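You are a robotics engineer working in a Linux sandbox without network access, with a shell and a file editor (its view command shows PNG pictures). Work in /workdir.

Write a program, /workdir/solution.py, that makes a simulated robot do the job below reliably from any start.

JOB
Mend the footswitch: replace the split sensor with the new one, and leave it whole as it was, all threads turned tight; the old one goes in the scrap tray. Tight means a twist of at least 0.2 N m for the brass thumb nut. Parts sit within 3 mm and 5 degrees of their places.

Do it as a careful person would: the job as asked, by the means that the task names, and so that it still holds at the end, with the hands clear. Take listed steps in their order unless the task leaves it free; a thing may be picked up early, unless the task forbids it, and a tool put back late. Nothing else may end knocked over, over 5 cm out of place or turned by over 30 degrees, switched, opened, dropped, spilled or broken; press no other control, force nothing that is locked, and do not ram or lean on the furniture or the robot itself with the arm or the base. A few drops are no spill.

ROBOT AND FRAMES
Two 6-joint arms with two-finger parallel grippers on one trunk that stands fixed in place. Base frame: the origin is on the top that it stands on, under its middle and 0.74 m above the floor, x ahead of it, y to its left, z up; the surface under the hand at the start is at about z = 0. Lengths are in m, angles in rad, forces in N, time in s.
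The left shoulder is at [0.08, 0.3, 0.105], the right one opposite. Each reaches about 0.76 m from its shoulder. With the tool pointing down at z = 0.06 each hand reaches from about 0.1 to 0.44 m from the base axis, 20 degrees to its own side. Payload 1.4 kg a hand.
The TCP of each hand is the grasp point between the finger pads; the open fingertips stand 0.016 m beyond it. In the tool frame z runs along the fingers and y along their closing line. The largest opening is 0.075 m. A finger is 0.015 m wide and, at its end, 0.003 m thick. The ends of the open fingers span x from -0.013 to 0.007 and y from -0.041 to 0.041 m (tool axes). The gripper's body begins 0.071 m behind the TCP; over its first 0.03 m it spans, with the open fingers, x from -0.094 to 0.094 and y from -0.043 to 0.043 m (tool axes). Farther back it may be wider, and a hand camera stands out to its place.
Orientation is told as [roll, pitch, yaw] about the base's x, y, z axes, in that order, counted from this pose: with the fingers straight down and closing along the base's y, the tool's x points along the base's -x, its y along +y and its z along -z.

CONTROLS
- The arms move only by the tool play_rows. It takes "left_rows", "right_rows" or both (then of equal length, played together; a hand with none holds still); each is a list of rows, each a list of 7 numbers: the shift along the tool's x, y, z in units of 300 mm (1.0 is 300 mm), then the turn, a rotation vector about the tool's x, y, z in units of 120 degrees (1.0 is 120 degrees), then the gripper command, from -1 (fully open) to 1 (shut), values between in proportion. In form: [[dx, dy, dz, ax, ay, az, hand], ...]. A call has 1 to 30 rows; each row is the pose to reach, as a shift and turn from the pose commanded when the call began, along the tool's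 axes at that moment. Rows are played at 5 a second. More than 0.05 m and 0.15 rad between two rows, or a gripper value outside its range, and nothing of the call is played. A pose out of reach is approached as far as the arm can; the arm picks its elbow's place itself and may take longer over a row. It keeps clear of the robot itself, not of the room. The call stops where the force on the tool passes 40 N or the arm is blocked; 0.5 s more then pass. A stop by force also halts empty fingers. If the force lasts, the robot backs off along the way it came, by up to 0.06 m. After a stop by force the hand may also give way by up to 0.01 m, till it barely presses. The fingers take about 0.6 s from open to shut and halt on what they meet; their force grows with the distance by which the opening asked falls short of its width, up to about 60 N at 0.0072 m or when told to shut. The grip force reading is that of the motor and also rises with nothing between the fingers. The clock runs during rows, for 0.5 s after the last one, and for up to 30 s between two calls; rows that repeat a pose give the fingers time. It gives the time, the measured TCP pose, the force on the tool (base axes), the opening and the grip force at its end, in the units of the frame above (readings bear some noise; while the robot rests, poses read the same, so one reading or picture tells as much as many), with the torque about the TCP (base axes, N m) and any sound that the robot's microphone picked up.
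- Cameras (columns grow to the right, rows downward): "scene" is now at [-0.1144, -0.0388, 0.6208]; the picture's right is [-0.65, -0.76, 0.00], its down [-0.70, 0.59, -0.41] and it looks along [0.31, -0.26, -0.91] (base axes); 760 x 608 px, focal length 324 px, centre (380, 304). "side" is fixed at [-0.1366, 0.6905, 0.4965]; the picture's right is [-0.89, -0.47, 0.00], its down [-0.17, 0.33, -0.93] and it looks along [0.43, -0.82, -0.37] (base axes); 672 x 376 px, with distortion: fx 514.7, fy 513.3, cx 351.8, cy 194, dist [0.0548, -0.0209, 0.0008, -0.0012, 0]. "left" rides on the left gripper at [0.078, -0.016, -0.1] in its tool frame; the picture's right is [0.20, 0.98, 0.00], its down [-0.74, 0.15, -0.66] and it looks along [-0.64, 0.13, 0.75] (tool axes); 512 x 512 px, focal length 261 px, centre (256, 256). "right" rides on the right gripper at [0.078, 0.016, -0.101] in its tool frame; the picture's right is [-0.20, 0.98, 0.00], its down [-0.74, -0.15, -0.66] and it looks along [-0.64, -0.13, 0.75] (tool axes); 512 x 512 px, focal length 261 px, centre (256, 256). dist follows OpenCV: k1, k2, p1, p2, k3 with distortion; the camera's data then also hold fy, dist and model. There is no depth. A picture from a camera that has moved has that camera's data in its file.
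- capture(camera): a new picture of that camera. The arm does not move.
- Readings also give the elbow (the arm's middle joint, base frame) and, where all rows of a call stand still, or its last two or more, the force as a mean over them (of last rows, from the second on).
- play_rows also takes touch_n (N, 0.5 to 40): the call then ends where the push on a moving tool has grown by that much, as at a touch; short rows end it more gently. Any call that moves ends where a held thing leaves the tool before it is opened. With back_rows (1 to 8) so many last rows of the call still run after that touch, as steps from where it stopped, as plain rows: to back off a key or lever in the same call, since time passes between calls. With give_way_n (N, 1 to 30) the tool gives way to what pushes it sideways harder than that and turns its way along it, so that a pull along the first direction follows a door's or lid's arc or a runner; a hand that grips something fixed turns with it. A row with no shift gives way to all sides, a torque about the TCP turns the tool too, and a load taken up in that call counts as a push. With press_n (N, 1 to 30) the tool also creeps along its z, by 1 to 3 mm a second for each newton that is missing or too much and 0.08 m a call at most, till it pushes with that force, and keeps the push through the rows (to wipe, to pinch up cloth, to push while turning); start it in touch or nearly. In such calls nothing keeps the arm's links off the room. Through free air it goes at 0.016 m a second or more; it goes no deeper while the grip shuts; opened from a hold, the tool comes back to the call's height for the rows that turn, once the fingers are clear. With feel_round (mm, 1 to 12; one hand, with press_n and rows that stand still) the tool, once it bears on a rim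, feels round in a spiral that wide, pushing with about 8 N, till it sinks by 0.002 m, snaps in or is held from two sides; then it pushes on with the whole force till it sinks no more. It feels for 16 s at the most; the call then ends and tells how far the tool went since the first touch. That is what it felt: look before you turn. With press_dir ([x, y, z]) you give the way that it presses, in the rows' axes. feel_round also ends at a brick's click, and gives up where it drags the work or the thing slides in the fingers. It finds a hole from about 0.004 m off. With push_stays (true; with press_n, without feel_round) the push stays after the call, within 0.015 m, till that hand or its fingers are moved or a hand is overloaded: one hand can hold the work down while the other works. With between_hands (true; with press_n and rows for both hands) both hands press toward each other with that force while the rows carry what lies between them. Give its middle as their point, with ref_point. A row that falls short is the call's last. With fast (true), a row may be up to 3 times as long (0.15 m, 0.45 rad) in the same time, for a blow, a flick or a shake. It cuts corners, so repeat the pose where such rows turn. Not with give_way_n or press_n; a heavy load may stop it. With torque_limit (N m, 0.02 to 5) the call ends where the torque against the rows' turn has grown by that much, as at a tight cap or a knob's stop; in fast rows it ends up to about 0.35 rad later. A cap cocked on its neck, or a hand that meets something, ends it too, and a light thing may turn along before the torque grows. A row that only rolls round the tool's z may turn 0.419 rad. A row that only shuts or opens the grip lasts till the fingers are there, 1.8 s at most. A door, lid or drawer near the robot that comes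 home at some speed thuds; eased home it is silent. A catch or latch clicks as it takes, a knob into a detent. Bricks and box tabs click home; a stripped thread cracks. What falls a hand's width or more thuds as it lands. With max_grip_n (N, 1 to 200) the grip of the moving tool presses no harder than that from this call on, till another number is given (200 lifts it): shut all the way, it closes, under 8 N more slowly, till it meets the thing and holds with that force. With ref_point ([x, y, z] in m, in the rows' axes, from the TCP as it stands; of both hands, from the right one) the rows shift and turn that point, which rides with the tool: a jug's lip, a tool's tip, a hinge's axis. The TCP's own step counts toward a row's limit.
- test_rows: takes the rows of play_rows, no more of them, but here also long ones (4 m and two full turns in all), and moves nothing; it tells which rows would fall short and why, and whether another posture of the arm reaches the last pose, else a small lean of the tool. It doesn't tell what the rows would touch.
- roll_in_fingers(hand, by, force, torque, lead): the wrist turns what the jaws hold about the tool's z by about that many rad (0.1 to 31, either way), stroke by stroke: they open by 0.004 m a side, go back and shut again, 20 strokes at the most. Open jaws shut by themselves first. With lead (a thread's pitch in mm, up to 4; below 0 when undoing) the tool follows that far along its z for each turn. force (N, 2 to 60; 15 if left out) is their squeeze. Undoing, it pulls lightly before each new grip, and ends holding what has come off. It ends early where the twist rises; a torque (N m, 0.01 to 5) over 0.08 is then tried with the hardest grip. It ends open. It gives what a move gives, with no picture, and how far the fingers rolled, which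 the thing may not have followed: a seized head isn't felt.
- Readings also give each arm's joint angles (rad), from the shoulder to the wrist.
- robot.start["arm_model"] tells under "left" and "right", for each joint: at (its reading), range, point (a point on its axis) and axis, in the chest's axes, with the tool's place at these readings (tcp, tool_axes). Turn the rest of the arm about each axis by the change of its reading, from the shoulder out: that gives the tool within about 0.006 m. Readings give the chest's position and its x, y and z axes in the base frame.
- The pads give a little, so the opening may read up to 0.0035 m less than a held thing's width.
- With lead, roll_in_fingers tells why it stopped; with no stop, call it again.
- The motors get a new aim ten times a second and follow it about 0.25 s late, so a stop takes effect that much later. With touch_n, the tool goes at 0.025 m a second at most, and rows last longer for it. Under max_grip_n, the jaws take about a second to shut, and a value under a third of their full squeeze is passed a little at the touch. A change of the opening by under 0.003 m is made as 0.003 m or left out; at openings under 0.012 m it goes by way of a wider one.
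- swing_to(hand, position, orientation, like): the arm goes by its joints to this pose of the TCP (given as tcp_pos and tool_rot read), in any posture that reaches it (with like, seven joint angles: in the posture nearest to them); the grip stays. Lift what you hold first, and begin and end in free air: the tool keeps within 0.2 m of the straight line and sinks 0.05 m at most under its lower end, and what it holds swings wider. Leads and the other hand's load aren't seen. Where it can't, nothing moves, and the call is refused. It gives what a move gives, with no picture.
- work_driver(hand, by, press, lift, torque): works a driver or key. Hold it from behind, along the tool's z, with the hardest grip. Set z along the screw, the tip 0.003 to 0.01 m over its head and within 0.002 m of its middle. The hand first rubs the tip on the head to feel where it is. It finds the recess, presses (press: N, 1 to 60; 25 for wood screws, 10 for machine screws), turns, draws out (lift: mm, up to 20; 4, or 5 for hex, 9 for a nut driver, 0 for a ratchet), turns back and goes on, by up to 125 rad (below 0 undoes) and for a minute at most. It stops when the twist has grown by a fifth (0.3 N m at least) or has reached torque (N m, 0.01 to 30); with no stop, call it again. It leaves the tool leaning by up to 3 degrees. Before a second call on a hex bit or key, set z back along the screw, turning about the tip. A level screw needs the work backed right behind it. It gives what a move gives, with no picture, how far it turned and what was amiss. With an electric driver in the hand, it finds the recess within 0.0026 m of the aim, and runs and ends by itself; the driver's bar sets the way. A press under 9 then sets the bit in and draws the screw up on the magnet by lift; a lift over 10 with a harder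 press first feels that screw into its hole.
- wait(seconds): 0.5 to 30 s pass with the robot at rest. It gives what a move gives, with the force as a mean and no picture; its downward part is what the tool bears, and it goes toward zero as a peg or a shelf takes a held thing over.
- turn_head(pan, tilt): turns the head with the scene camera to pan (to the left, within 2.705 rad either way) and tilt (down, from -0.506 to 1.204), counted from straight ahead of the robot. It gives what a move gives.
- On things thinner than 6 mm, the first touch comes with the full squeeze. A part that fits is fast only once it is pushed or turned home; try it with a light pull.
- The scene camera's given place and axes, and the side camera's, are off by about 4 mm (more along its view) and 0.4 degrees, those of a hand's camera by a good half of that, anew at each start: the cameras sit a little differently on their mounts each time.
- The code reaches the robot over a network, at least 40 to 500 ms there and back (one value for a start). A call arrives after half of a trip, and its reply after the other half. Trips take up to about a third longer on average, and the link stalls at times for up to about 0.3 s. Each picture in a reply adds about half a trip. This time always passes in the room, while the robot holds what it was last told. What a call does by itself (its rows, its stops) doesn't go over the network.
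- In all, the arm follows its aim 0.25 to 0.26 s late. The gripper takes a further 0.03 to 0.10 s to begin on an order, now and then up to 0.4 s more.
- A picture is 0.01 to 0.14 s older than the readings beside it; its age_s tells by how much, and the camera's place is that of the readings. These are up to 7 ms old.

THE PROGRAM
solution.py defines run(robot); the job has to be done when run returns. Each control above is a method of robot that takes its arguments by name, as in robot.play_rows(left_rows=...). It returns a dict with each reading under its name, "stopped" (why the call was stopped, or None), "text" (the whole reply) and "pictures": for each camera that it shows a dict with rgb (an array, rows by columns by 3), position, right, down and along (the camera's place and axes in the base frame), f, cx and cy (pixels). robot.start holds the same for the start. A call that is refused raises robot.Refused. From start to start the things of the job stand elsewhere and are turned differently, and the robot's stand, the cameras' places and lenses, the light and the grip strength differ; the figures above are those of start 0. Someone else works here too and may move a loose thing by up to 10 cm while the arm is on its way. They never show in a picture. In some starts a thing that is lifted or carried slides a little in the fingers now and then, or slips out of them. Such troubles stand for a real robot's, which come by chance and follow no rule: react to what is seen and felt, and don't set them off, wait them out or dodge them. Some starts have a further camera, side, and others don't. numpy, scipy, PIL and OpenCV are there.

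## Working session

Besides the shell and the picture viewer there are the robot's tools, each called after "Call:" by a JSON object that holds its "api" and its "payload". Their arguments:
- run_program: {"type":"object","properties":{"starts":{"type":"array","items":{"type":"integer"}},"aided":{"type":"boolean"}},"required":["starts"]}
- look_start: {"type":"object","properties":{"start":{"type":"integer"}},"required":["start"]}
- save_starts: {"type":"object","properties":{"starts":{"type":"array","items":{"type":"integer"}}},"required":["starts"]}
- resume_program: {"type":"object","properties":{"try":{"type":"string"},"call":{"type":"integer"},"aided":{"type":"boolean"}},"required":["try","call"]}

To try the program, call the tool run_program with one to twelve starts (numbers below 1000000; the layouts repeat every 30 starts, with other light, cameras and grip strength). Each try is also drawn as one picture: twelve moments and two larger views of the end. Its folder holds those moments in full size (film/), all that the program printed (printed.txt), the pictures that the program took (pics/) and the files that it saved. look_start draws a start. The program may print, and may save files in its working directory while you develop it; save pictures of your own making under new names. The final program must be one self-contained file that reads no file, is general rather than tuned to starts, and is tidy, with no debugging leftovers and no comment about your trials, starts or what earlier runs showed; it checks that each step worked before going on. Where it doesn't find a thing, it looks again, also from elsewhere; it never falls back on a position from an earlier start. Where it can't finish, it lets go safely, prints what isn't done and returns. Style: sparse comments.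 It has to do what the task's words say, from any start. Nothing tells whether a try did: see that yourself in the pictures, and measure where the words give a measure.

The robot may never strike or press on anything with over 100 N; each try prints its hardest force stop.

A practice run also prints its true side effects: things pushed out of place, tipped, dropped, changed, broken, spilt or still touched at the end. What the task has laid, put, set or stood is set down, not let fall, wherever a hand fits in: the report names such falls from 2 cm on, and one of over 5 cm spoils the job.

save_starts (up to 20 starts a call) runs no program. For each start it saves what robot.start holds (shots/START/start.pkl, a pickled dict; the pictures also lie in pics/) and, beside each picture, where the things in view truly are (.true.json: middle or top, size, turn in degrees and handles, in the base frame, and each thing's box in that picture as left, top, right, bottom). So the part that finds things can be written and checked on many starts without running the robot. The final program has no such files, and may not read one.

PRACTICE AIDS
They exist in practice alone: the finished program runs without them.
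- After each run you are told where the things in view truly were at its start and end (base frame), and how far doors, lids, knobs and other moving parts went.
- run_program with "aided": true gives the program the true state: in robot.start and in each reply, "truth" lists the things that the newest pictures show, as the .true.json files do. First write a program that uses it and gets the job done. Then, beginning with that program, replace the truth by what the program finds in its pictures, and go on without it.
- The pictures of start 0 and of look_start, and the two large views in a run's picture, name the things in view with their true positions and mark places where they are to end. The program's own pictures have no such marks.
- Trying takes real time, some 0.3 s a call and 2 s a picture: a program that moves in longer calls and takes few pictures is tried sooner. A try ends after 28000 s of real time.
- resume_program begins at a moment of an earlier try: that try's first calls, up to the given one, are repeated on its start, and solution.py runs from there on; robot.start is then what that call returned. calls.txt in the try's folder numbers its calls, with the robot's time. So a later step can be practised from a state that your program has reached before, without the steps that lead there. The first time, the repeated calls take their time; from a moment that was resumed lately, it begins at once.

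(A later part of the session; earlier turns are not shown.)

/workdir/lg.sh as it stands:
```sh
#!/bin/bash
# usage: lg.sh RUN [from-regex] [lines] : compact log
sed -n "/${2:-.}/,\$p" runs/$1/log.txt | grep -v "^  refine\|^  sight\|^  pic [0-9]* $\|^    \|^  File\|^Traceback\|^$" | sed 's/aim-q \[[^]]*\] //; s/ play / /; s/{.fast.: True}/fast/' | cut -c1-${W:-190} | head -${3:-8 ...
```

Call:
{"api": "run_program", "payload": {"starts": [131,139,144,146,149,153,157,160,162,167], "aided": true}}

```text
start 131: the program ran to its end; ended at 704 s after 365 calls; force stops 0; side effects: none; picture: runs/024_start131/film.png
truly, at the start (base frame, m): sensor middle [0.224, 0.315, 0.008], turned 4.0 degrees; red pressure bar middle [0.207, 0.06, 0.037], turned -90.0 degrees; brass thumb nut middle [0.207, 0.157, 0.039], turned -90.0 degrees; brass thumb nut middle [0.207, -0.037, 0.039], turned -90.0 degrees; split sensor middle [0.207, 0.06, 0.019], turned -90.0 degrees; scrap tray top [0.204, -0.206, 0.004], turned -97.0 degrees; teal t-shirt middle [0.48, 0.184, 0.046], its own corners (two of the hem, then the upper outer ends) [[0.579, 0.141, 0.002], [0.547, 0.16, 0.002], [0.577, 0.223, 0.031], [0.576, 0.21, 0.004]], the middle of its top edge [0.422, 0.205, 0.079], 13% lying open; scrap tray middle [0.204, -0.206, 0.014], turned -97.0 degrees; footswitch leaflet middle [0.423, -0.142, 0.133], turned -88.0 degrees; blue lead middle [0.294, -0.545, 0.003]; blue jack plug middle [0.167, -0.523, 0.007], turned 94.0 degrees; green lead middle [0.294, 0.57, 0.003]; blue jack plug middle [0.167, -0.567, 0.007], turned -94.0 degrees; sensor mount middle [0.207, 0.06, 0.022], turned -90.0 degrees; green jack plug middle [0.167, 0.548, 0.007], turned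 -101.0 degrees; empty drink can middle [0.002, -0.12, 0.058], turned -15.0 degrees
truly, at the end (base frame, m): sensor middle [0.208, 0.06, 0.019], turned -90.0 degrees; red pressure bar middle [0.207, 0.061, 0.037], turned -90.0 degrees; brass thumb nut middle [0.207, 0.157, 0.039], turned 178.0 degrees; brass thumb nut middle [0.207, -0.037, 0.039], turned 128.0 degrees; split sensor middle [0.206, -0.205, 0.012], turned -88.0 degrees; scrap tray top [0.204, -0.206, 0.004], turned -97.0 degrees; scrap tray middle [0.204, -0.206, 0.014], turned -97.0 degrees; blue lead middle [0.294, -0.545, 0.003]; blue jack plug middle [0.167, -0.523, 0.007], turned 94.0 degrees; green lead middle [0.294, 0.57, 0.003]; footswitch leaflet middle [0.423, -0.142, 0.133], turned -88.0 degrees; blue jack plug middle [0.167, -0.567, 0.007], turned -94.0 degrees; yellow lead middle [0.294, 0.64, 0.003]; teal t-shirt middle [0.48, 0.184, 0.046], its own corners (two of the hem, then the upper outer ends) [[0.579, 0.141, 0.002], [0.547, 0.16, 0.002], [0.577, 0.223, 0.031], [0.576, 0.21, 0.004]], the middle of its top edge [0.422, 0.205, 0.079], 13% lying open; sensor mount middle [0.207, 0.06, 0.022], turned -90.0 degrees; empty drink can middle [0.002, -0.12, 0.058], turned -15.0 degrees

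start 139: the program ran to its end; ended at 616 s after 320 calls; force stops 0; side effects: none; picture: runs/024_start139/film.png
truly, at the start (base frame, m): sensor middle [0.264, -0.047, 0.008], turned -33.0 degrees; red pressure bar middle [0.257, -0.29, 0.037], turned -90.0 degrees; brass thumb nut middle [0.257, -0.193, 0.039], turned -90.0 degrees; brass thumb nut middle [0.257, -0.387, 0.039], turned -90.0 degrees; split sensor middle [0.257, -0.29, 0.019], turned -90.0 degrees; scrap tray top [0.245, -0.565, 0.004], turned -109.0 degrees; yellow lead middle [0.344, 0.29, 0.003]; red lead middle [0.344, 0.36, 0.003]; green lead middle [0.344, 0.22, 0.003]; sensor mount middle [0.257, -0.29, 0.022], turned -90.0 degrees; teal t-shirt middle [0.53, -0.166, 0.046], its own corners (two of the hem, then the upper outer ends) [[0.629, -0.209, 0.002], [0.597, -0.19, 0.002], [0.627, -0.127, 0.031], [0.626, -0.14, 0.004]], the middle of its top edge [0.472, -0.145, 0.079], 13% lying open; yellow jack plug middle [0.217, 0.312, 0.007], turned -96.0 degrees; yellow jack plug middle [0.217, 0.268, 0.007], turned -114.0 degrees; red jack plug middle [0.217, 0.338, 0.007], turned -95.0 degrees; green jack plug middle [0.217, 0.242, 0.007], turned -111.0 degrees; red jack plug middle [0.217, 0.382, 0.007], turned -95.0 degrees
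truly, at the end (base frame, m): sensor middle [0.256, -0.29, 0.019], turned -90.0 degrees; red pressure bar middle [0.256, -0.289, 0.037], turned -91.0 degrees; brass thumb nut middle [0.256, -0.193, 0.039], turned -143.0 degrees; brass thumb nut middle [0.256, -0.387, 0.039], turned -176.0 degrees; split sensor middle [0.244, -0.567, 0.012], turned -106.0 degrees; scrap tray top [0.245, -0.565, 0.004], turned -109.0 degrees; yellow lead middle [0.344, 0.29, 0.003]; red lead middle [0.344, 0.36, 0.003]; sensor mount middle [0.256, -0.29, 0.022], turned -90.0 degrees; green lead middle [0.344, 0.22, 0.003]; yellow jack plug middle [0.217, 0.312, 0.007], turned -96.0 degrees; yellow jack plug middle [0.217, 0.268, 0.007], turned -114.0 degrees; red jack plug middle [0.217, 0.338, 0.007], turned -95.0 degrees; green jack plug middle [0.217, 0.242, 0.007], turned -111.0 degrees; red jack plug middle [0.217, 0.382, 0.007], turned -95.0 degrees; green jack plug middle [0.217, 0.198, 0.007], turned -101.0 degrees
MISHAP the right nut is not seen on its stud
MISHAP the right nut is on its stud

start 144: the program ran to its end; ended at 614 s after 318 calls; force stops 0; side effects: none; picture: runs/024_start144/film.png
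truly, at the start (base frame, m): sensor middle [0.234, -0.023, 0.008], turned -29.0 degrees; red pressure bar middle [0.257, -0.34, 0.037], turned -90.0 degrees; brass thumb nut middle [0.257, -0.243, 0.039], turned -90.0 degrees; brass thumb nut middle [0.257, -0.437, 0.039], turned -90.0 degrees; split sensor middle [0.257, -0.34, 0.019], turned -90.0 degrees; scrap tray top [0.259, -0.617, 0.004], turned -102.0 degrees; red lead middle [0.344, 0.31, 0.003]; yellow lead middle [0.344, 0.24, 0.003]; teal t-shirt middle [0.53, -0.216, 0.046], its own corners (two of the hem, then the upper outer ends) [[0.629, -0.259, 0.002], [0.597, -0.24, 0.002], [0.627, -0.177, 0.031], [0.626, -0.19, 0.004]], the middle of its top edge [0.472, -0.195, 0.079], 13% lying open; green lead middle [0.344, 0.17, 0.003]; sensor mount middle [0.257, -0.34, 0.022], turned -90.0 degrees; red jack plug middle [0.217, 0.288, 0.007], turned -95.0 degrees; yellow jack plug middle [0.217, 0.262, 0.007], turned -96.0 degrees; red jack plug middle [0.217, 0.332, 0.007], turned -95.0 degrees; yellow jack plug middle [0.217, 0.218, 0.007], turned -114.0 degrees; green jack plug middle [0.217, 0.192, 0.007], turned -111.0 degrees
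truly, at the end (base frame, m): sensor middle [0.256, -0.34, 0.019], turned -90.0 degrees; red pressure bar middle [0.256, -0.339, 0.037], turned -90.0 degrees; brass thumb nut middle [0.256, -0.243, 0.039], turned 170.0 degrees; brass thumb nut middle [0.257, -0.437, 0.039], turned 143.0 degrees; split sensor middle [0.259, -0.617, 0.012], turned -102.0 degrees; scrap tray top [0.259, -0.617, 0.004], turned -102.0 degrees; red lead middle [0.344, 0.31, 0.003]; sensor mount middle [0.256, -0.34, 0.022], turned -90.0 degrees; yellow lead middle [0.344, 0.24, 0.003]; green lead middle [0.344, 0.17, 0.003]; red jack plug middle [0.217, 0.288, 0.007], turned -95.0 degrees; yellow jack plug middle [0.217, 0.262, 0.007], turned -96.0 degrees; red jack plug middle [0.217, 0.332, 0.007], turned -95.0 degrees; yellow jack plug middle [0.217, 0.218, 0.007], turned -114.0 degrees; green jack plug middle [0.217, 0.192, 0.007], turned -111.0 degrees; green jack plug middle [0.217, 0.148, 0.007], turned -101.0 degrees

start 146: the program ran to its end; ended at 684 s after 376 calls; force stops 0; side effects: none; picture: runs/024_start146/film.png
truly, at the start (base frame, m): sensor middle [0.188, 0.378, 0.008], turned -167.0 degrees; red pressure bar middle [0.207, 0.06, 0.037], turned -90.0 degrees; brass thumb nut middle [0.207, 0.157, 0.039], turned -90.0 degrees; brass thumb nut middle [0.207, -0.037, 0.039], turned -90.0 degrees; split sensor middle [0.207, 0.06, 0.019], turned -90.0 degrees; scrap tray top [0.199, -0.209, 0.004], turned -110.0 degrees; footswitch leaflet middle [0.491, -0.167, 0.133], turned -78.0 degrees; teal t-shirt middle [0.48, 0.184, 0.046], its own corners (two of the hem, then the upper outer ends) [[0.579, 0.141, 0.002], [0.547, 0.16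, 0.002], [0.577, 0.223, 0.031], [0.576, 0.21, 0.004]], the middle of its top edge [0.422, 0.205, 0.079], 13% lying open; scrap tray middle [0.199, -0.209, 0.014], turned -110.0 degrees; blue lead middle [0.294, -0.545, 0.003]; green lead middle [0.294, 0.57, 0.003]; sensor mount middle [0.207, 0.06, 0.022], turned -90.0 degrees; blue jack plug middle [0.167, -0.523, 0.007], turned 94.0 degrees; green jack plug middle [0.167, 0.548, 0.007], turned -101.0 degrees; blue jack plug middle [0.167, -0.567, 0.007], turned -94.0 degrees; yellow lead middle [0.294, 0.64, 0.003]
truly, at the end (base frame, m): sensor middle [0.207, 0.061, 0.019], turned 91.0 degrees; red pressure bar middle [0.208, 0.061, 0.037], turned -90.0 degrees; brass thumb nut middle [0.207, 0.157, 0.039], turned 176.0 degrees; brass thumb nut middle [0.207, -0.037, 0.039], turned -114.0 degrees; split sensor middle [0.201, -0.212, 0.012], turned -110.0 degrees; scrap tray top [0.199, -0.21, 0.004], turned -110.0 degrees; scrap tray middle [0.199, -0.21, 0.014], turned -110.0 degrees; blue lead middle [0.294, -0.545, 0.003]; blue jack plug middle [0.167, -0.523, 0.007], turned 94.0 degrees; green lead middle [0.294, 0.57, 0.003]; blue jack plug middle [0.167, -0.567, 0.007], turned -94.0 degrees; green jack plug middle [0.167, 0.592, 0.007], turned -111.0 degrees; footswitch leaflet middle [0.491, -0.167, 0.133], turned -78.0 degrees; teal t-shirt middle [0.48, 0.184, 0.046], its own corners (two of the hem, then the upper outer ends) [[0.579, 0.141, 0.002], [0.547, 0.16, 0.002], [0.577, 0.223, 0.031], [0.576, 0.21, 0.004]], the middle of its top edge [0.422, 0.205, 0.079], 13% lying open; yellow jack plug middle [0.167, 0.618, 0.007], turned -114.0 degrees; sensor mount middle [0.207, 0.06, 0.022], turned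 -90.0 degrees
MISHAP the bar slipped out

start 149: the program ran to its end; ended at 609 s after 357 calls; force stops 0; side effects: none; picture: runs/024_start149/film.png
truly, at the start (base frame, m): sensor middle [0.201, 0.369, 0.008], turned -118.0 degrees; red pressure bar middle [0.207, 0.06, 0.037], turned -90.0 degrees; brass thumb nut middle [0.207, 0.157, 0.039], turned -90.0 degrees; brass thumb nut middle [0.207, -0.037, 0.039], turned -90.0 degrees; split sensor middle [0.207, 0.06, 0.019], turned -90.0 degrees; scrap tray top [0.198, -0.218, 0.004], turned -94.0 degrees; teal t-shirt middle [0.48, 0.184, 0.046], its own corners (two of the hem, then the upper outer ends) [[0.579, 0.141, 0.002], [0.547, 0.16, 0.002], [0.577, 0.223, 0.031], [0.576, 0.21, 0.004]], the middle of its top edge [0.422, 0.205, 0.079], 13% lying open; scrap tray middle [0.198, -0.218, 0.014], turned -94.0 degrees; footswitch leaflet middle [0.439, -0.166, 0.133], turned -99.0 degrees; blue lead middle [0.294, -0.545, 0.003]; blue jack plug middle [0.167, -0.523, 0.007], turned 94.0 degrees; green lead middle [0.294, 0.57, 0.003]; blue jack plug middle [0.167, -0.567, 0.007], turned -94.0 degrees; sensor mount middle [0.207, 0.06, 0.022], turned -90.0 degrees; green jack plug middle [0.167, 0.548, 0.007], turned -101.0 degrees; empty drink can middle [0.002, -0.12, 0.058], turned -15.0 degrees
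truly, at the end (base frame, m): sensor middle [0.206, 0.061, 0.019], turned 90.0 degrees; red pressure bar middle [0.206, 0.061, 0.037], turned -90.0 degrees; brass thumb nut middle [0.206, 0.157, 0.039], turned -151.0 degrees; brass thumb nut middle [0.206, -0.037, 0.039], turned -83.0 degrees; split sensor middle [0.212, -0.218, 0.012], turned -94.0 degrees; scrap tray top [0.198, -0.218, 0.004], turned -94.0 degrees; scrap tray middle [0.198, -0.218, 0.014], turned -94.0 degrees; blue lead middle [0.294, -0.545, 0.003]; footswitch leaflet middle [0.439, -0.166, 0.133], turned -99.0 degrees; blue jack plug middle [0.167, -0.523, 0.007], turned 94.0 degrees; green lead middle [0.294, 0.57, 0.003]; green jack plug middle [0.167, 0.548, 0.007], turned -101.0 degrees; blue jack plug middle [0.167, -0.567, 0.007], turned -94.0 degrees; teal t-shirt middle [0.48, 0.184, 0.046], its own corners (two of the hem, then the upper outer ends) [[0.579, 0.141, 0.002], [0.547, 0.16, 0.002], [0.577, 0.223, 0.031], [0.576, 0.21, 0.004]], the middle of its top edge [0.422, 0.205, 0.079], 13% lying open; green jack plug middle [0.167, 0.592, 0.007], turned -111.0 degrees; yellow jack plug middle [0.167, 0.618, 0.007], turned -114.0 degrees

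start 153: the program ran to its end; ended at 534 s after 309 calls; force stops 0; side effects: none; picture: runs/024_start153/film.png
truly, at the start (base frame, m): sensor middle [0.254, 0.003, 0.008], turned 50.0 degrees; red pressure bar middle [0.257, -0.29, 0.037], turned -90.0 degrees; brass thumb nut middle [0.257, -0.193, 0.039], turned -90.0 degrees; brass thumb nut middle [0.257, -0.387, 0.039], turned -90.0 degrees; split sensor middle [0.257, -0.29, 0.019], turned -90.0 degrees; scrap tray top [0.218, -0.572, 0.004], turned -107.0 degrees; yellow lead middle [0.344, 0.29, 0.003]; red lead middle [0.344, 0.36, 0.003]; green lead middle [0.344, 0.22, 0.003]; sensor mount middle [0.257, -0.29, 0.022], turned -90.0 degrees; teal t-shirt middle [0.53, -0.166, 0.046], its own corners (two of the hem, then the upper outer ends) [[0.629, -0.209, 0.002], [0.597, -0.19, 0.002], [0.627, -0.127, 0.031], [0.626, -0.14, 0.004]], the middle of its top edge [0.472, -0.145, 0.079], 13% lying open; yellow jack plug middle [0.217, 0.312, 0.007], turned -96.0 degrees; yellow jack plug middle [0.217, 0.268, 0.007], turned -114.0 degrees; red jack plug middle [0.217, 0.338, 0.007], turned -95.0 degrees; green jack plug middle [0.217, 0.242, 0.007], turned -111.0 degrees; red jack plug middle [0.217, 0.382, 0.007], turned -95.0 degrees
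truly, at the end (base frame, m): sensor middle [0.256, -0.29, 0.019], turned -90.0 degrees; red pressure bar middle [0.256, -0.29, 0.037], turned -90.0 degrees; brass thumb nut middle [0.256, -0.193, 0.039], turned 174.0 degrees; brass thumb nut middle [0.256, -0.387, 0.039], turned -164.0 degrees; split sensor middle [0.218, -0.57, 0.012], turned -106.0 degrees; scrap tray top [0.218, -0.572, 0.004], turned -107.0 degrees; yellow lead middle [0.344, 0.29, 0.003]; red lead middle [0.344, 0.36, 0.003]; sensor mount middle [0.256, -0.29, 0.022], turned -90.0 degrees; green lead middle [0.344, 0.22, 0.003]; yellow jack plug middle [0.217, 0.312, 0.007], turned -96.0 degrees; yellow jack plug middle [0.217, 0.268, 0.007], turned -114.0 degrees; red jack plug middle [0.217, 0.338, 0.007], turned -95.0 degrees; green jack plug middle [0.217, 0.242, 0.007], turned -111.0 degrees; red jack plug middle [0.217, 0.382, 0.007], turned -95.0 degrees; green jack plug middle [0.217, 0.198, 0.007], turned -101.0 degrees

start 157: the program ran to its end; ended at 621 s after 402 calls; force stops 0; side effects: none; picture: runs/024_start157/film.png
truly, at the start (base frame, m): sensor middle [0.251, 0.019, 0.008], turned 159.0 degrees; red pressure bar middle [0.257, -0.29, 0.037], turned -90.0 degrees; brass thumb nut middle [0.257, -0.193, 0.039], turned -90.0 degrees; brass thumb nut middle [0.257, -0.387, 0.039], turned -90.0 degrees; split sensor middle [0.257, -0.29, 0.019], turned -90.0 degrees; scrap tray top [0.247, -0.565, 0.004], turned -64.0 degrees; yellow lead middle [0.344, 0.29, 0.003]; red lead middle [0.344, 0.36, 0.003]; green lead middle [0.344, 0.22, 0.003]; sensor mount middle [0.257, -0.29, 0.022], turned -90.0 degrees; teal t-shirt middle [0.53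, -0.166, 0.046], its own corners (two of the hem, then the upper outer ends) [[0.629, -0.209, 0.002], [0.597, -0.19, 0.002], [0.627, -0.127, 0.031], [0.626, -0.14, 0.004]], the middle of its top edge [0.472, -0.145, 0.079], 13% lying open; yellow jack plug middle [0.217, 0.312, 0.007], turned -96.0 degrees; yellow jack plug middle [0.217, 0.268, 0.007], turned -114.0 degrees; red jack plug middle [0.217, 0.338, 0.007], turned -95.0 degrees; green jack plug middle [0.217, 0.242, 0.007], turned -111.0 degrees; red jack plug middle [0.217, 0.382, 0.007], turned -95.0 degrees
truly, at the end (base frame, m): sensor middle [0.255, -0.29, 0.019], turned 90.0 degrees; red pressure bar middle [0.255, -0.29, 0.037], turned -90.0 degrees; brass thumb nut middle [0.256, -0.193, 0.039], turned -143.0 degrees; brass thumb nut middle [0.256, -0.387, 0.039], turned -128.0 degrees; split sensor middle [0.243, -0.559, 0.012], turned -62.0 degrees; scrap tray top [0.247, -0.565, 0.004], turned -64.0 degrees; yellow lead middle [0.344, 0.29, 0.003]; red lead middle [0.344, 0.36, 0.003]; green lead middle [0.344, 0.22, 0.003]; sensor mount middle [0.256, -0.29, 0.022], turned -90.0 degrees; yellow jack plug middle [0.217, 0.312, 0.007], turned -96.0 degrees; yellow jack plug middle [0.217, 0.268, 0.007], turned -114.0 degrees; red jack plug middle [0.217, 0.338, 0.007], turned -95.0 degrees; green jack plug middle [0.217, 0.242, 0.007], turned -111.0 degrees; red jack plug middle [0.217, 0.382, 0.007], turned -95.0 degrees; green jack plug middle [0.217, 0.198, 0.007], turned -101.0 degrees
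MISHAP the new sensor does not sit in its place
MISHAP the new sensor does not go home

start 160: the program ran to its end; ended at 566 s after 325 calls; force stops 0; side effects: none; picture: runs/024_start160/film.png
truly, at the start (base frame, m): sensor middle [0.25, 0.032, 0.008], turned -33.0 degrees; red pressure bar middle [0.257, -0.29, 0.037], turned -90.0 degrees; brass thumb nut middle [0.257, -0.193, 0.039], turned -90.0 degrees; brass thumb nut middle [0.257, -0.387, 0.039], turned -90.0 degrees; split sensor middle [0.257, -0.29, 0.019], turned -90.0 degrees; scrap tray top [0.227, -0.577, 0.004], turned -77.0 degrees; yellow lead middle [0.344, 0.29, 0.003]; red lead middle [0.344, 0.36, 0.003]; green lead middle [0.344, 0.22, 0.003]; sensor mount middle [0.257, -0.29, 0.022], turned -90.0 degrees; teal t-shirt middle [0.53, -0.166, 0.046], its own corners (two of the hem, then the upper outer ends) [[0.629, -0.209, 0.002], [0.597, -0.19, 0.002], [0.627, -0.127, 0.031], [0.626, -0.14, 0.004]], the middle of its top edge [0.472, -0.145, 0.079], 13% lying open; yellow jack plug middle [0.217, 0.312, 0.007], turned -96.0 degrees; yellow jack plug middle [0.217, 0.268, 0.007], turned -114.0 degrees; red jack plug middle [0.217, 0.338, 0.007], turned -95.0 degrees; green jack plug middle [0.217, 0.242, 0.007], turned -111.0 degrees; red jack plug middle [0.217, 0.382, 0.007], turned -95.0 degrees
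truly, at the end (base frame, m): sensor middle [0.256, -0.29, 0.019], turned -90.0 degrees; red pressure bar middle [0.256, -0.29, 0.037], turned 89.0 degrees; brass thumb nut middle [0.256, -0.193, 0.039], turned -179.0 degrees; brass thumb nut middle [0.256, -0.387, 0.039], turned -169.0 degrees; split sensor middle [0.225, -0.573, 0.012], turned -74.0 degrees; scrap tray top [0.227, -0.577, 0.004], turned -77.0 degrees; yellow lead middle [0.344, 0.29, 0.003]; red lead middle [0.344, 0.36, 0.003]; sensor mount middle [0.256, -0.29, 0.022], turned -90.0 degrees; green lead middle [0.344, 0.22, 0.003]; yellow jack plug middle [0.217, 0.312, 0.007], turned -96.0 degrees; yellow jack plug middle [0.217, 0.268, 0.007], turned -114.0 degrees; red jack plug middle [0.217, 0.338, 0.007], turned -95.0 degrees; green jack plug middle [0.217, 0.242, 0.007], turned -111.0 degrees; red jack plug middle [0.217, 0.382, 0.007], turned -95.0 degrees; green jack plug middle [0.217, 0.198, 0.007], turned -101.0 degrees

start 162: the program ran to its end; ended at 587 s after 316 calls; force stops 0; side effects: none; picture: runs/024_start162/film.png
truly, at the start (base frame, m): sensor middle [0.26, 0.042, 0.008], turned -61.0 degrees; red pressure bar middle [0.257, -0.29, 0.037], turned -90.0 degrees; brass thumb nut middle [0.257, -0.193, 0.039], turned -90.0 degrees; brass thumb nut middle [0.257, -0.387, 0.039], turned -90.0 degrees; split sensor middle [0.257, -0.29, 0.019], turned -90.0 degrees; scrap tray top [0.27, -0.575, 0.004], turned -87.0 degrees; yellow lead middle [0.344, 0.29, 0.003]; red lead middle [0.344, 0.36, 0.003]; green lead middle [0.344, 0.22, 0.003]; sensor mount middle [0.257, -0.29, 0.022], turned -90.0 degrees; teal t-shirt middle [0.53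, -0.166, 0.046], its own corners (two of the hem, then the upper outer ends) [[0.629, -0.209, 0.002], [0.597, -0.19, 0.002], [0.627, -0.127, 0.031], [0.626, -0.14, 0.004]], the middle of its top edge [0.472, -0.145, 0.079], 13% lying open; yellow jack plug middle [0.217, 0.312, 0.007], turned -96.0 degrees; yellow jack plug middle [0.217, 0.268, 0.007], turned -114.0 degrees; red jack plug middle [0.217, 0.338, 0.007], turned -95.0 degrees; green jack plug middle [0.217, 0.242, 0.007], turned -111.0 degrees; red jack plug middle [0.217, 0.382, 0.007], turned -95.0 degrees
truly, at the end (base frame, m): sensor middle [0.256, -0.29, 0.019], turned 90.0 degrees; red pressure bar middle [0.256, -0.29, 0.037], turned -90.0 degrees; brass thumb nut middle [0.256, -0.193, 0.039], turned -176.0 degrees; brass thumb nut middle [0.257, -0.387, 0.039], turned -171.0 degrees; split sensor middle [0.269, -0.582, 0.012], turned -86.0 degrees; scrap tray top [0.27, -0.575, 0.004], turned -87.0 degrees; yellow lead middle [0.344, 0.29, 0.003]; sensor mount middle [0.256, -0.29, 0.022], turned -90.0 degrees; red lead middle [0.344, 0.36, 0.003]; green lead middle [0.344, 0.22, 0.003]; yellow jack plug middle [0.217, 0.312, 0.007], turned -96.0 degrees; yellow jack plug middle [0.217, 0.268, 0.007], turned -114.0 degrees; red jack plug middle [0.217, 0.338, 0.007], turned -95.0 degrees; green jack plug middle [0.217, 0.242, 0.007], turned -111.0 degrees; red jack plug middle [0.217, 0.382, 0.007], turned -95.0 degrees; green jack plug middle [0.217, 0.198, 0.007], turned -101.0 degrees

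start 167: the program ran to its end; ended at 528 s after 302 calls; force stops 0; side effects: none; picture: runs/024_start167/film.png
truly, at the start (base frame, m): sensor middle [0.238, -0.015, 0.008], turned -103.0 degrees; red pressure bar middle [0.257, -0.29, 0.037], turned -90.0 degrees; brass thumb nut middle [0.257, -0.193, 0.039], turned -90.0 degrees; brass thumb nut middle [0.257, -0.387, 0.039], turned -90.0 degrees; split sensor middle [0.257, -0.29, 0.019], turned -90.0 degrees; scrap tray top [0.242, -0.573, 0.004], turned -90.0 degrees; yellow lead middle [0.344, 0.29, 0.003]; red lead middle [0.344, 0.36, 0.003]; green lead middle [0.344, 0.22, 0.003]; teal t-shirt middle [0.53, -0.166, 0.046], its own corners (two of the hem, then the upper outer ends) [[0.629, -0.209, 0.002], [0.597, -0.19, 0.002], [0.627, -0.127, 0.031], [0.626, -0.14, 0.004]], the middle of its top edge [0.472, -0.145, 0.079], 13% lying open; sensor mount middle [0.257, -0.29, 0.022], turned -90.0 degrees; yellow jack plug middle [0.217, 0.312, 0.007], turned -96.0 degrees; yellow jack plug middle [0.217, 0.268, 0.007], turned -114.0 degrees; red jack plug middle [0.217, 0.338, 0.007], turned -95.0 degrees; green jack plug middle [0.217, 0.242, 0.007], turned -111.0 degrees; red jack plug middle [0.217, 0.382, 0.007], turned -95.0 degrees
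truly, at the end (base frame, m): sensor middle [0.256, -0.29, 0.019], turned 90.0 degrees; red pressure bar middle [0.256, -0.29, 0.037], turned -90.0 degrees; brass thumb nut middle [0.256, -0.193, 0.039], turned -176.0 degrees; brass thumb nut middle [0.256, -0.387, 0.039], turned 177.0 degrees; split sensor middle [0.24, -0.57, 0.012], turned -90.0 degrees; scrap tray top [0.241, -0.573, 0.004], turned -90.0 degrees; yellow lead middle [0.344, 0.29, 0.003]; sensor mount middle [0.256, -0.29, 0.022], turned -90.0 degrees; red lead middle [0.344, 0.36, 0.003]; green lead middle [0.344, 0.22, 0.003]; yellow jack plug middle [0.217, 0.312, 0.007], turned -96.0 degrees; yellow jack plug middle [0.217, 0.268, 0.007], turned -114.0 degrees; red jack plug middle [0.217, 0.338, 0.007], turned -95.0 degrees; green jack plug middle [0.217, 0.242, 0.007], turned -111.0 degrees; red jack plug middle [0.217, 0.382, 0.007], turned -95.0 degrees; green jack plug middle [0.217, 0.198, 0.007], turned -101.0 degrees
```

```bash
cd /workdir; grep -B14 -A3 "^MISHAP the right nut is not" runs/024_start139/log.txt | cut -c1-170; echo ======; W=170 ./lg.sh 024_start146 | head -0; W=170 ./lg.sh 024_start146 . 1000 | grep -B12 -A28 "^MISHAP"
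```

```text
  576s play r 3 {'fast': True} [1.6 -97.8 50.1|-0.1 0.1 45.7] aim-q [-6. -1. -8.  5.  3. 15.] w25.7 F [-0.6, -1.7, 0.3] M 0.05 G 56.3  
  577s play r 3 {'fast': True} [1.6 -98.1 50.1|-0.0 -0.4 21.4] aim-q [ -2.   4. -10.   8.  -1.  17.] w25.7 F [0.2, -0.3, 1.0] M 0.04 G 56.4  
  579s play r 3 {'fast': True} [1.3 -99.1 50.0|-0.2 -0.3 -2.7] aim-q [ -2.   3. -11.  18.   3.  16.] w25.7 F [-0.3, 0.7, -1.1] M 0.08 G 56.8  
  580s play r 3 {'fast': True} [1.3 -99.6 50.1|-0.2 -0.4 -26.7] aim-q [ -2.   3. -10.  18.  -9.  15.] w25.7 F [-2.5, 0.0, 0.5] M 0.05 G 56.5  
  581s play r 3 {'fast': True} [0.9 -99.9 50.5|-0.2 -0.4 -51.0] aim-q [ -2. -13.   8.  14. -11.  12.] w25.7 F [1.3, -1.9, 1.6] M 0.06 G 56.3  
  583s play r 3 {'fast': True} [-0.0 -99.4 50.4|-0.3 -0.6 -74.7] aim-q [ -6. -11.   6.  13. -16.  14.] w25.7 F [-0.6, -2.0, 0.2] M 0.09 G 56.3  
  584s play r 3 {'fast': True} [-1.1 -100.4 50.7|-0.2 -0.8 -98.2] aim-q [ -2. -12.   8.  11. -19.  29.] w25.7 F [-0.6, -0.4, 0.4] M 0.2 G 56.0  
  586s play r 3 {'fast': True} [-1.1 -100.6 50.6|-0.2 -0.9 -102.6] aim-q [ -4. -15.  10.  12. -21.  39.] w25.7 F [0.3, -2.1, -0.8] M 0.27 G 56.0  
  587s play r 3 {'fast': True} [-1.5 -100.3 50.6|0.0 -1.1 -107.2] aim-q [ -5. -12.   8.  14. -22.  47.] w25.9 F [0.0, -0.9, 0.6] M 0.36 G 56.1  
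  588s play r 3 {'fast': True} [-1.5 -100.3 50.7|-0.1 -1.1 -111.8] aim-q [ -6. -17.  12.  11. -24.  56.] w25.9 F [1.1, -3.0, -0.3] M 0.44 G 56.5  
  589s play r 1  [-0.2 -98.7 50.3|-0.2 -0.5 -114.7] aim-q [ -6. -14.   7.   9. -14.   7.] w37.8 F [1.3, -1.5, 0.5] M 0.02 G 0.0  
  sight [0.4 -98.6 48.9|-0.1 -0.6 -114.4] was [-0.2 -98.7 50.3|-0.2 -0.5 -114.7] (95, 127)
  pic 84 
  refine [0.1 -97.5 34.5|0.0 -0.0 0.0] 16 71
MISHAP the right nut is not seen on its stud
Traceback (most recent call last):
  File "solution.py", line 1163, in attempt
    return step(*args)
======
=== checkpoint new call 190 sim 369.5 real 667
  371s l 1  [-1.8 2.7 78.5|-0.3 1.8 -88.8] w32.5 F [-1.3, 2.1, -2.1] M -0.01 G 0.1  
  373s l 4  [84.2 71.9 83.7|-0.3 0.2 -89.9] w23.5 F [-1.2, 0.3, -0.4] M 0.02 G 0.0  
  spot bar [84.4 43.3 0.0|0.0 0.0 0.0] 0.83
  376s l 4  [85.0 70.8 40.8|0.1 0.2 -90.4] w23.5 F [0.0, 0.1, 0.8] M 0.01 G 0.0  
  spot bar [84.2 42.3 -0.0|0.0 0.0 0.0] 0.87
  378s l 2  [83.6 70.1 25.6|-0.2 -0.1 -90.3] w23.5 F [-1.3, 0.6, 0.2] M -0.03 G 0.1  
  379s l 1  [83.1 70.0 25.2|-0.1 0.0 -90.1] w11.4 F [-0.5, -0.5, 3.1] M 0.01 G 36.4  
  held [0.1 0.5 0.1|-0.0 -0.0 -0.0] 0.77 [83.4 41.5 -0.4|-0.0 0.1 -0.0]
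  381s l 2  [81.5 72.6 29.3|-0.6 0.5 -90.2] w11.4 F [-0.4, 0.4, -1.8] M 0.03 G 36.0  
  384s l 7  [83.2 70.6 72.8|-0.2 -0.0 -89.8] w4.9 F [-1.1, 1.0, -1.7] M -0.03 G 0.2 stopped in row 7 (left hand): the held thing left the tool; the commanded pose is now 
  384s l 0 restart [83.4 70.6 72.7|-0.1 -0.0 -89.8] w4.9 F [0.6, 0.6, 0.3] M 0.01 G 0.0  
MISHAP the bar slipped out
t, arm)
<run_path>.Mishap: the bar slipped out
  386s l 1  [83.5 70.6 72.6|-0.1 -0.0 -89.8] w25.0 F [0.1, 0.7, 0.2] M -0.01 G 0.1  
  387s l 1  [83.0 71.0 78.9|-0.4 0.1 -89.8] w25.0 F [1.6, -1.0, -0.9] M 0.0 G 0.2  
  388s r 1  [66.2 -424.2 125.9|-0.2 -0.3 -17.7] w37.4 F [-0.3, 0.0, -0.2] M -0.01 G 0.0  
  389s l 1  [82.9 69.9 83.7|-0.1 0.1 -89.9] w25.0 F [-0.6, 0.8, -1.3] M 0.02 G 0.1  
  spot bar [81.3 48.1 0.0|0.0 0.0 0.0] 0.82
  391s l 4  [81.9 77.1 41.5|-0.1 -0.1 -89.6] w25.0 F [-0.2, -0.2, 1.4] M 0.03 G 0.0  
  spot bar [81.4 48.6 -0.0|0.0 0.0 0.0] 0.87
  394s l 2  [80.7 76.0 26.7|0.0 -0.0 -89.7] w25.0 F [2.0, -1.0, 0.5] M 0.0 G 0.1  
  395s l 1  [80.5 75.8 25.9|0.0 -0.0 -89.7] w11.4 F [1.0, 0.7, 1.1] M 0.05 G 41.4  
  held [0.2 0.3 1.0|-0.1 0.0 0.1] 0.69 [80.9 47.7 -0.4|0.0 -0.1 0.3]
  396s l 2  [77.9 77.2 30.6|-0.5 0.2 -89.7] w11.4 F [0.4, 0.1, -1.5] M 0.02 G 41.3  
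  399s l 7  [80.0 78.0 70.9|-0.4 0.2 -89.4] w11.4 F [0.3, 0.4, -2.5] M -0.01 G 40.9  
  pic 62 red pressure bar [0.287, 0.11, 0.053] yaw -89.0 tilt 0 z [0.043, 0.064]
  held [0.2 0.3 1.0|-0.1 0.0 0.1] 0.88 [79.9 49.4 44.1|0.3 0.4 0.5]
  400s l 1  [79.2 78.1 72.8|-0.7 0.4 -89.4] w11.4 F [-1.0, -1.3, -1.8] M 0.0 G 42.3  
  402s l 4  [-0.5 28.3 72.0|-0.4 0.0 -89.9] w11.4 F [2.1, -1.6, 0.6] M -0.01 G 42.0  
  pic 63 red pressure bar [0.206, 0.062, 0.054] yaw -90.0 tilt 1 z [0.043, 0.064]
  held [0.2 0.4 1.0|-0.1 0.0 0.1] 0.79 [-0.7 1.7 44.1|0.5 0.6 0.1]
  404s l 1  [-1.1 29.1 70.9|-0.4 0.5 -89.9] w11.4 F [0.3, 1.1, -1.1] M 0.01 G 41.3  
  pic 64 red pressure bar [0.206, 0.061, 0.054] yaw -90.0 tilt 1 z [0.043, 0.064]
  held [0.2 0.4 1.0|-0.1 0.0 0.1] 0.79 [-1.2 0.8 44.2|0.5 0.4 0.1]
  miss 1.56
  405s l 1  [0.7 27.7 73.7|0.0 -0.4 -90.2] w11.4 F [0.3, -1.1, -1.6] M -0.02 G 41.1  
  pic 65 red pressure bar [0.207, 0.059, 0.057] yaw -90.0 tilt 0 z [0.047, 0.067]
  held [0.2 0.3 1.0|-0.1 0.0 0.1] 0.85 [-0.2 -0.8 47.4|-0.3 -0.0 -0.4]
  miss 1.19
```

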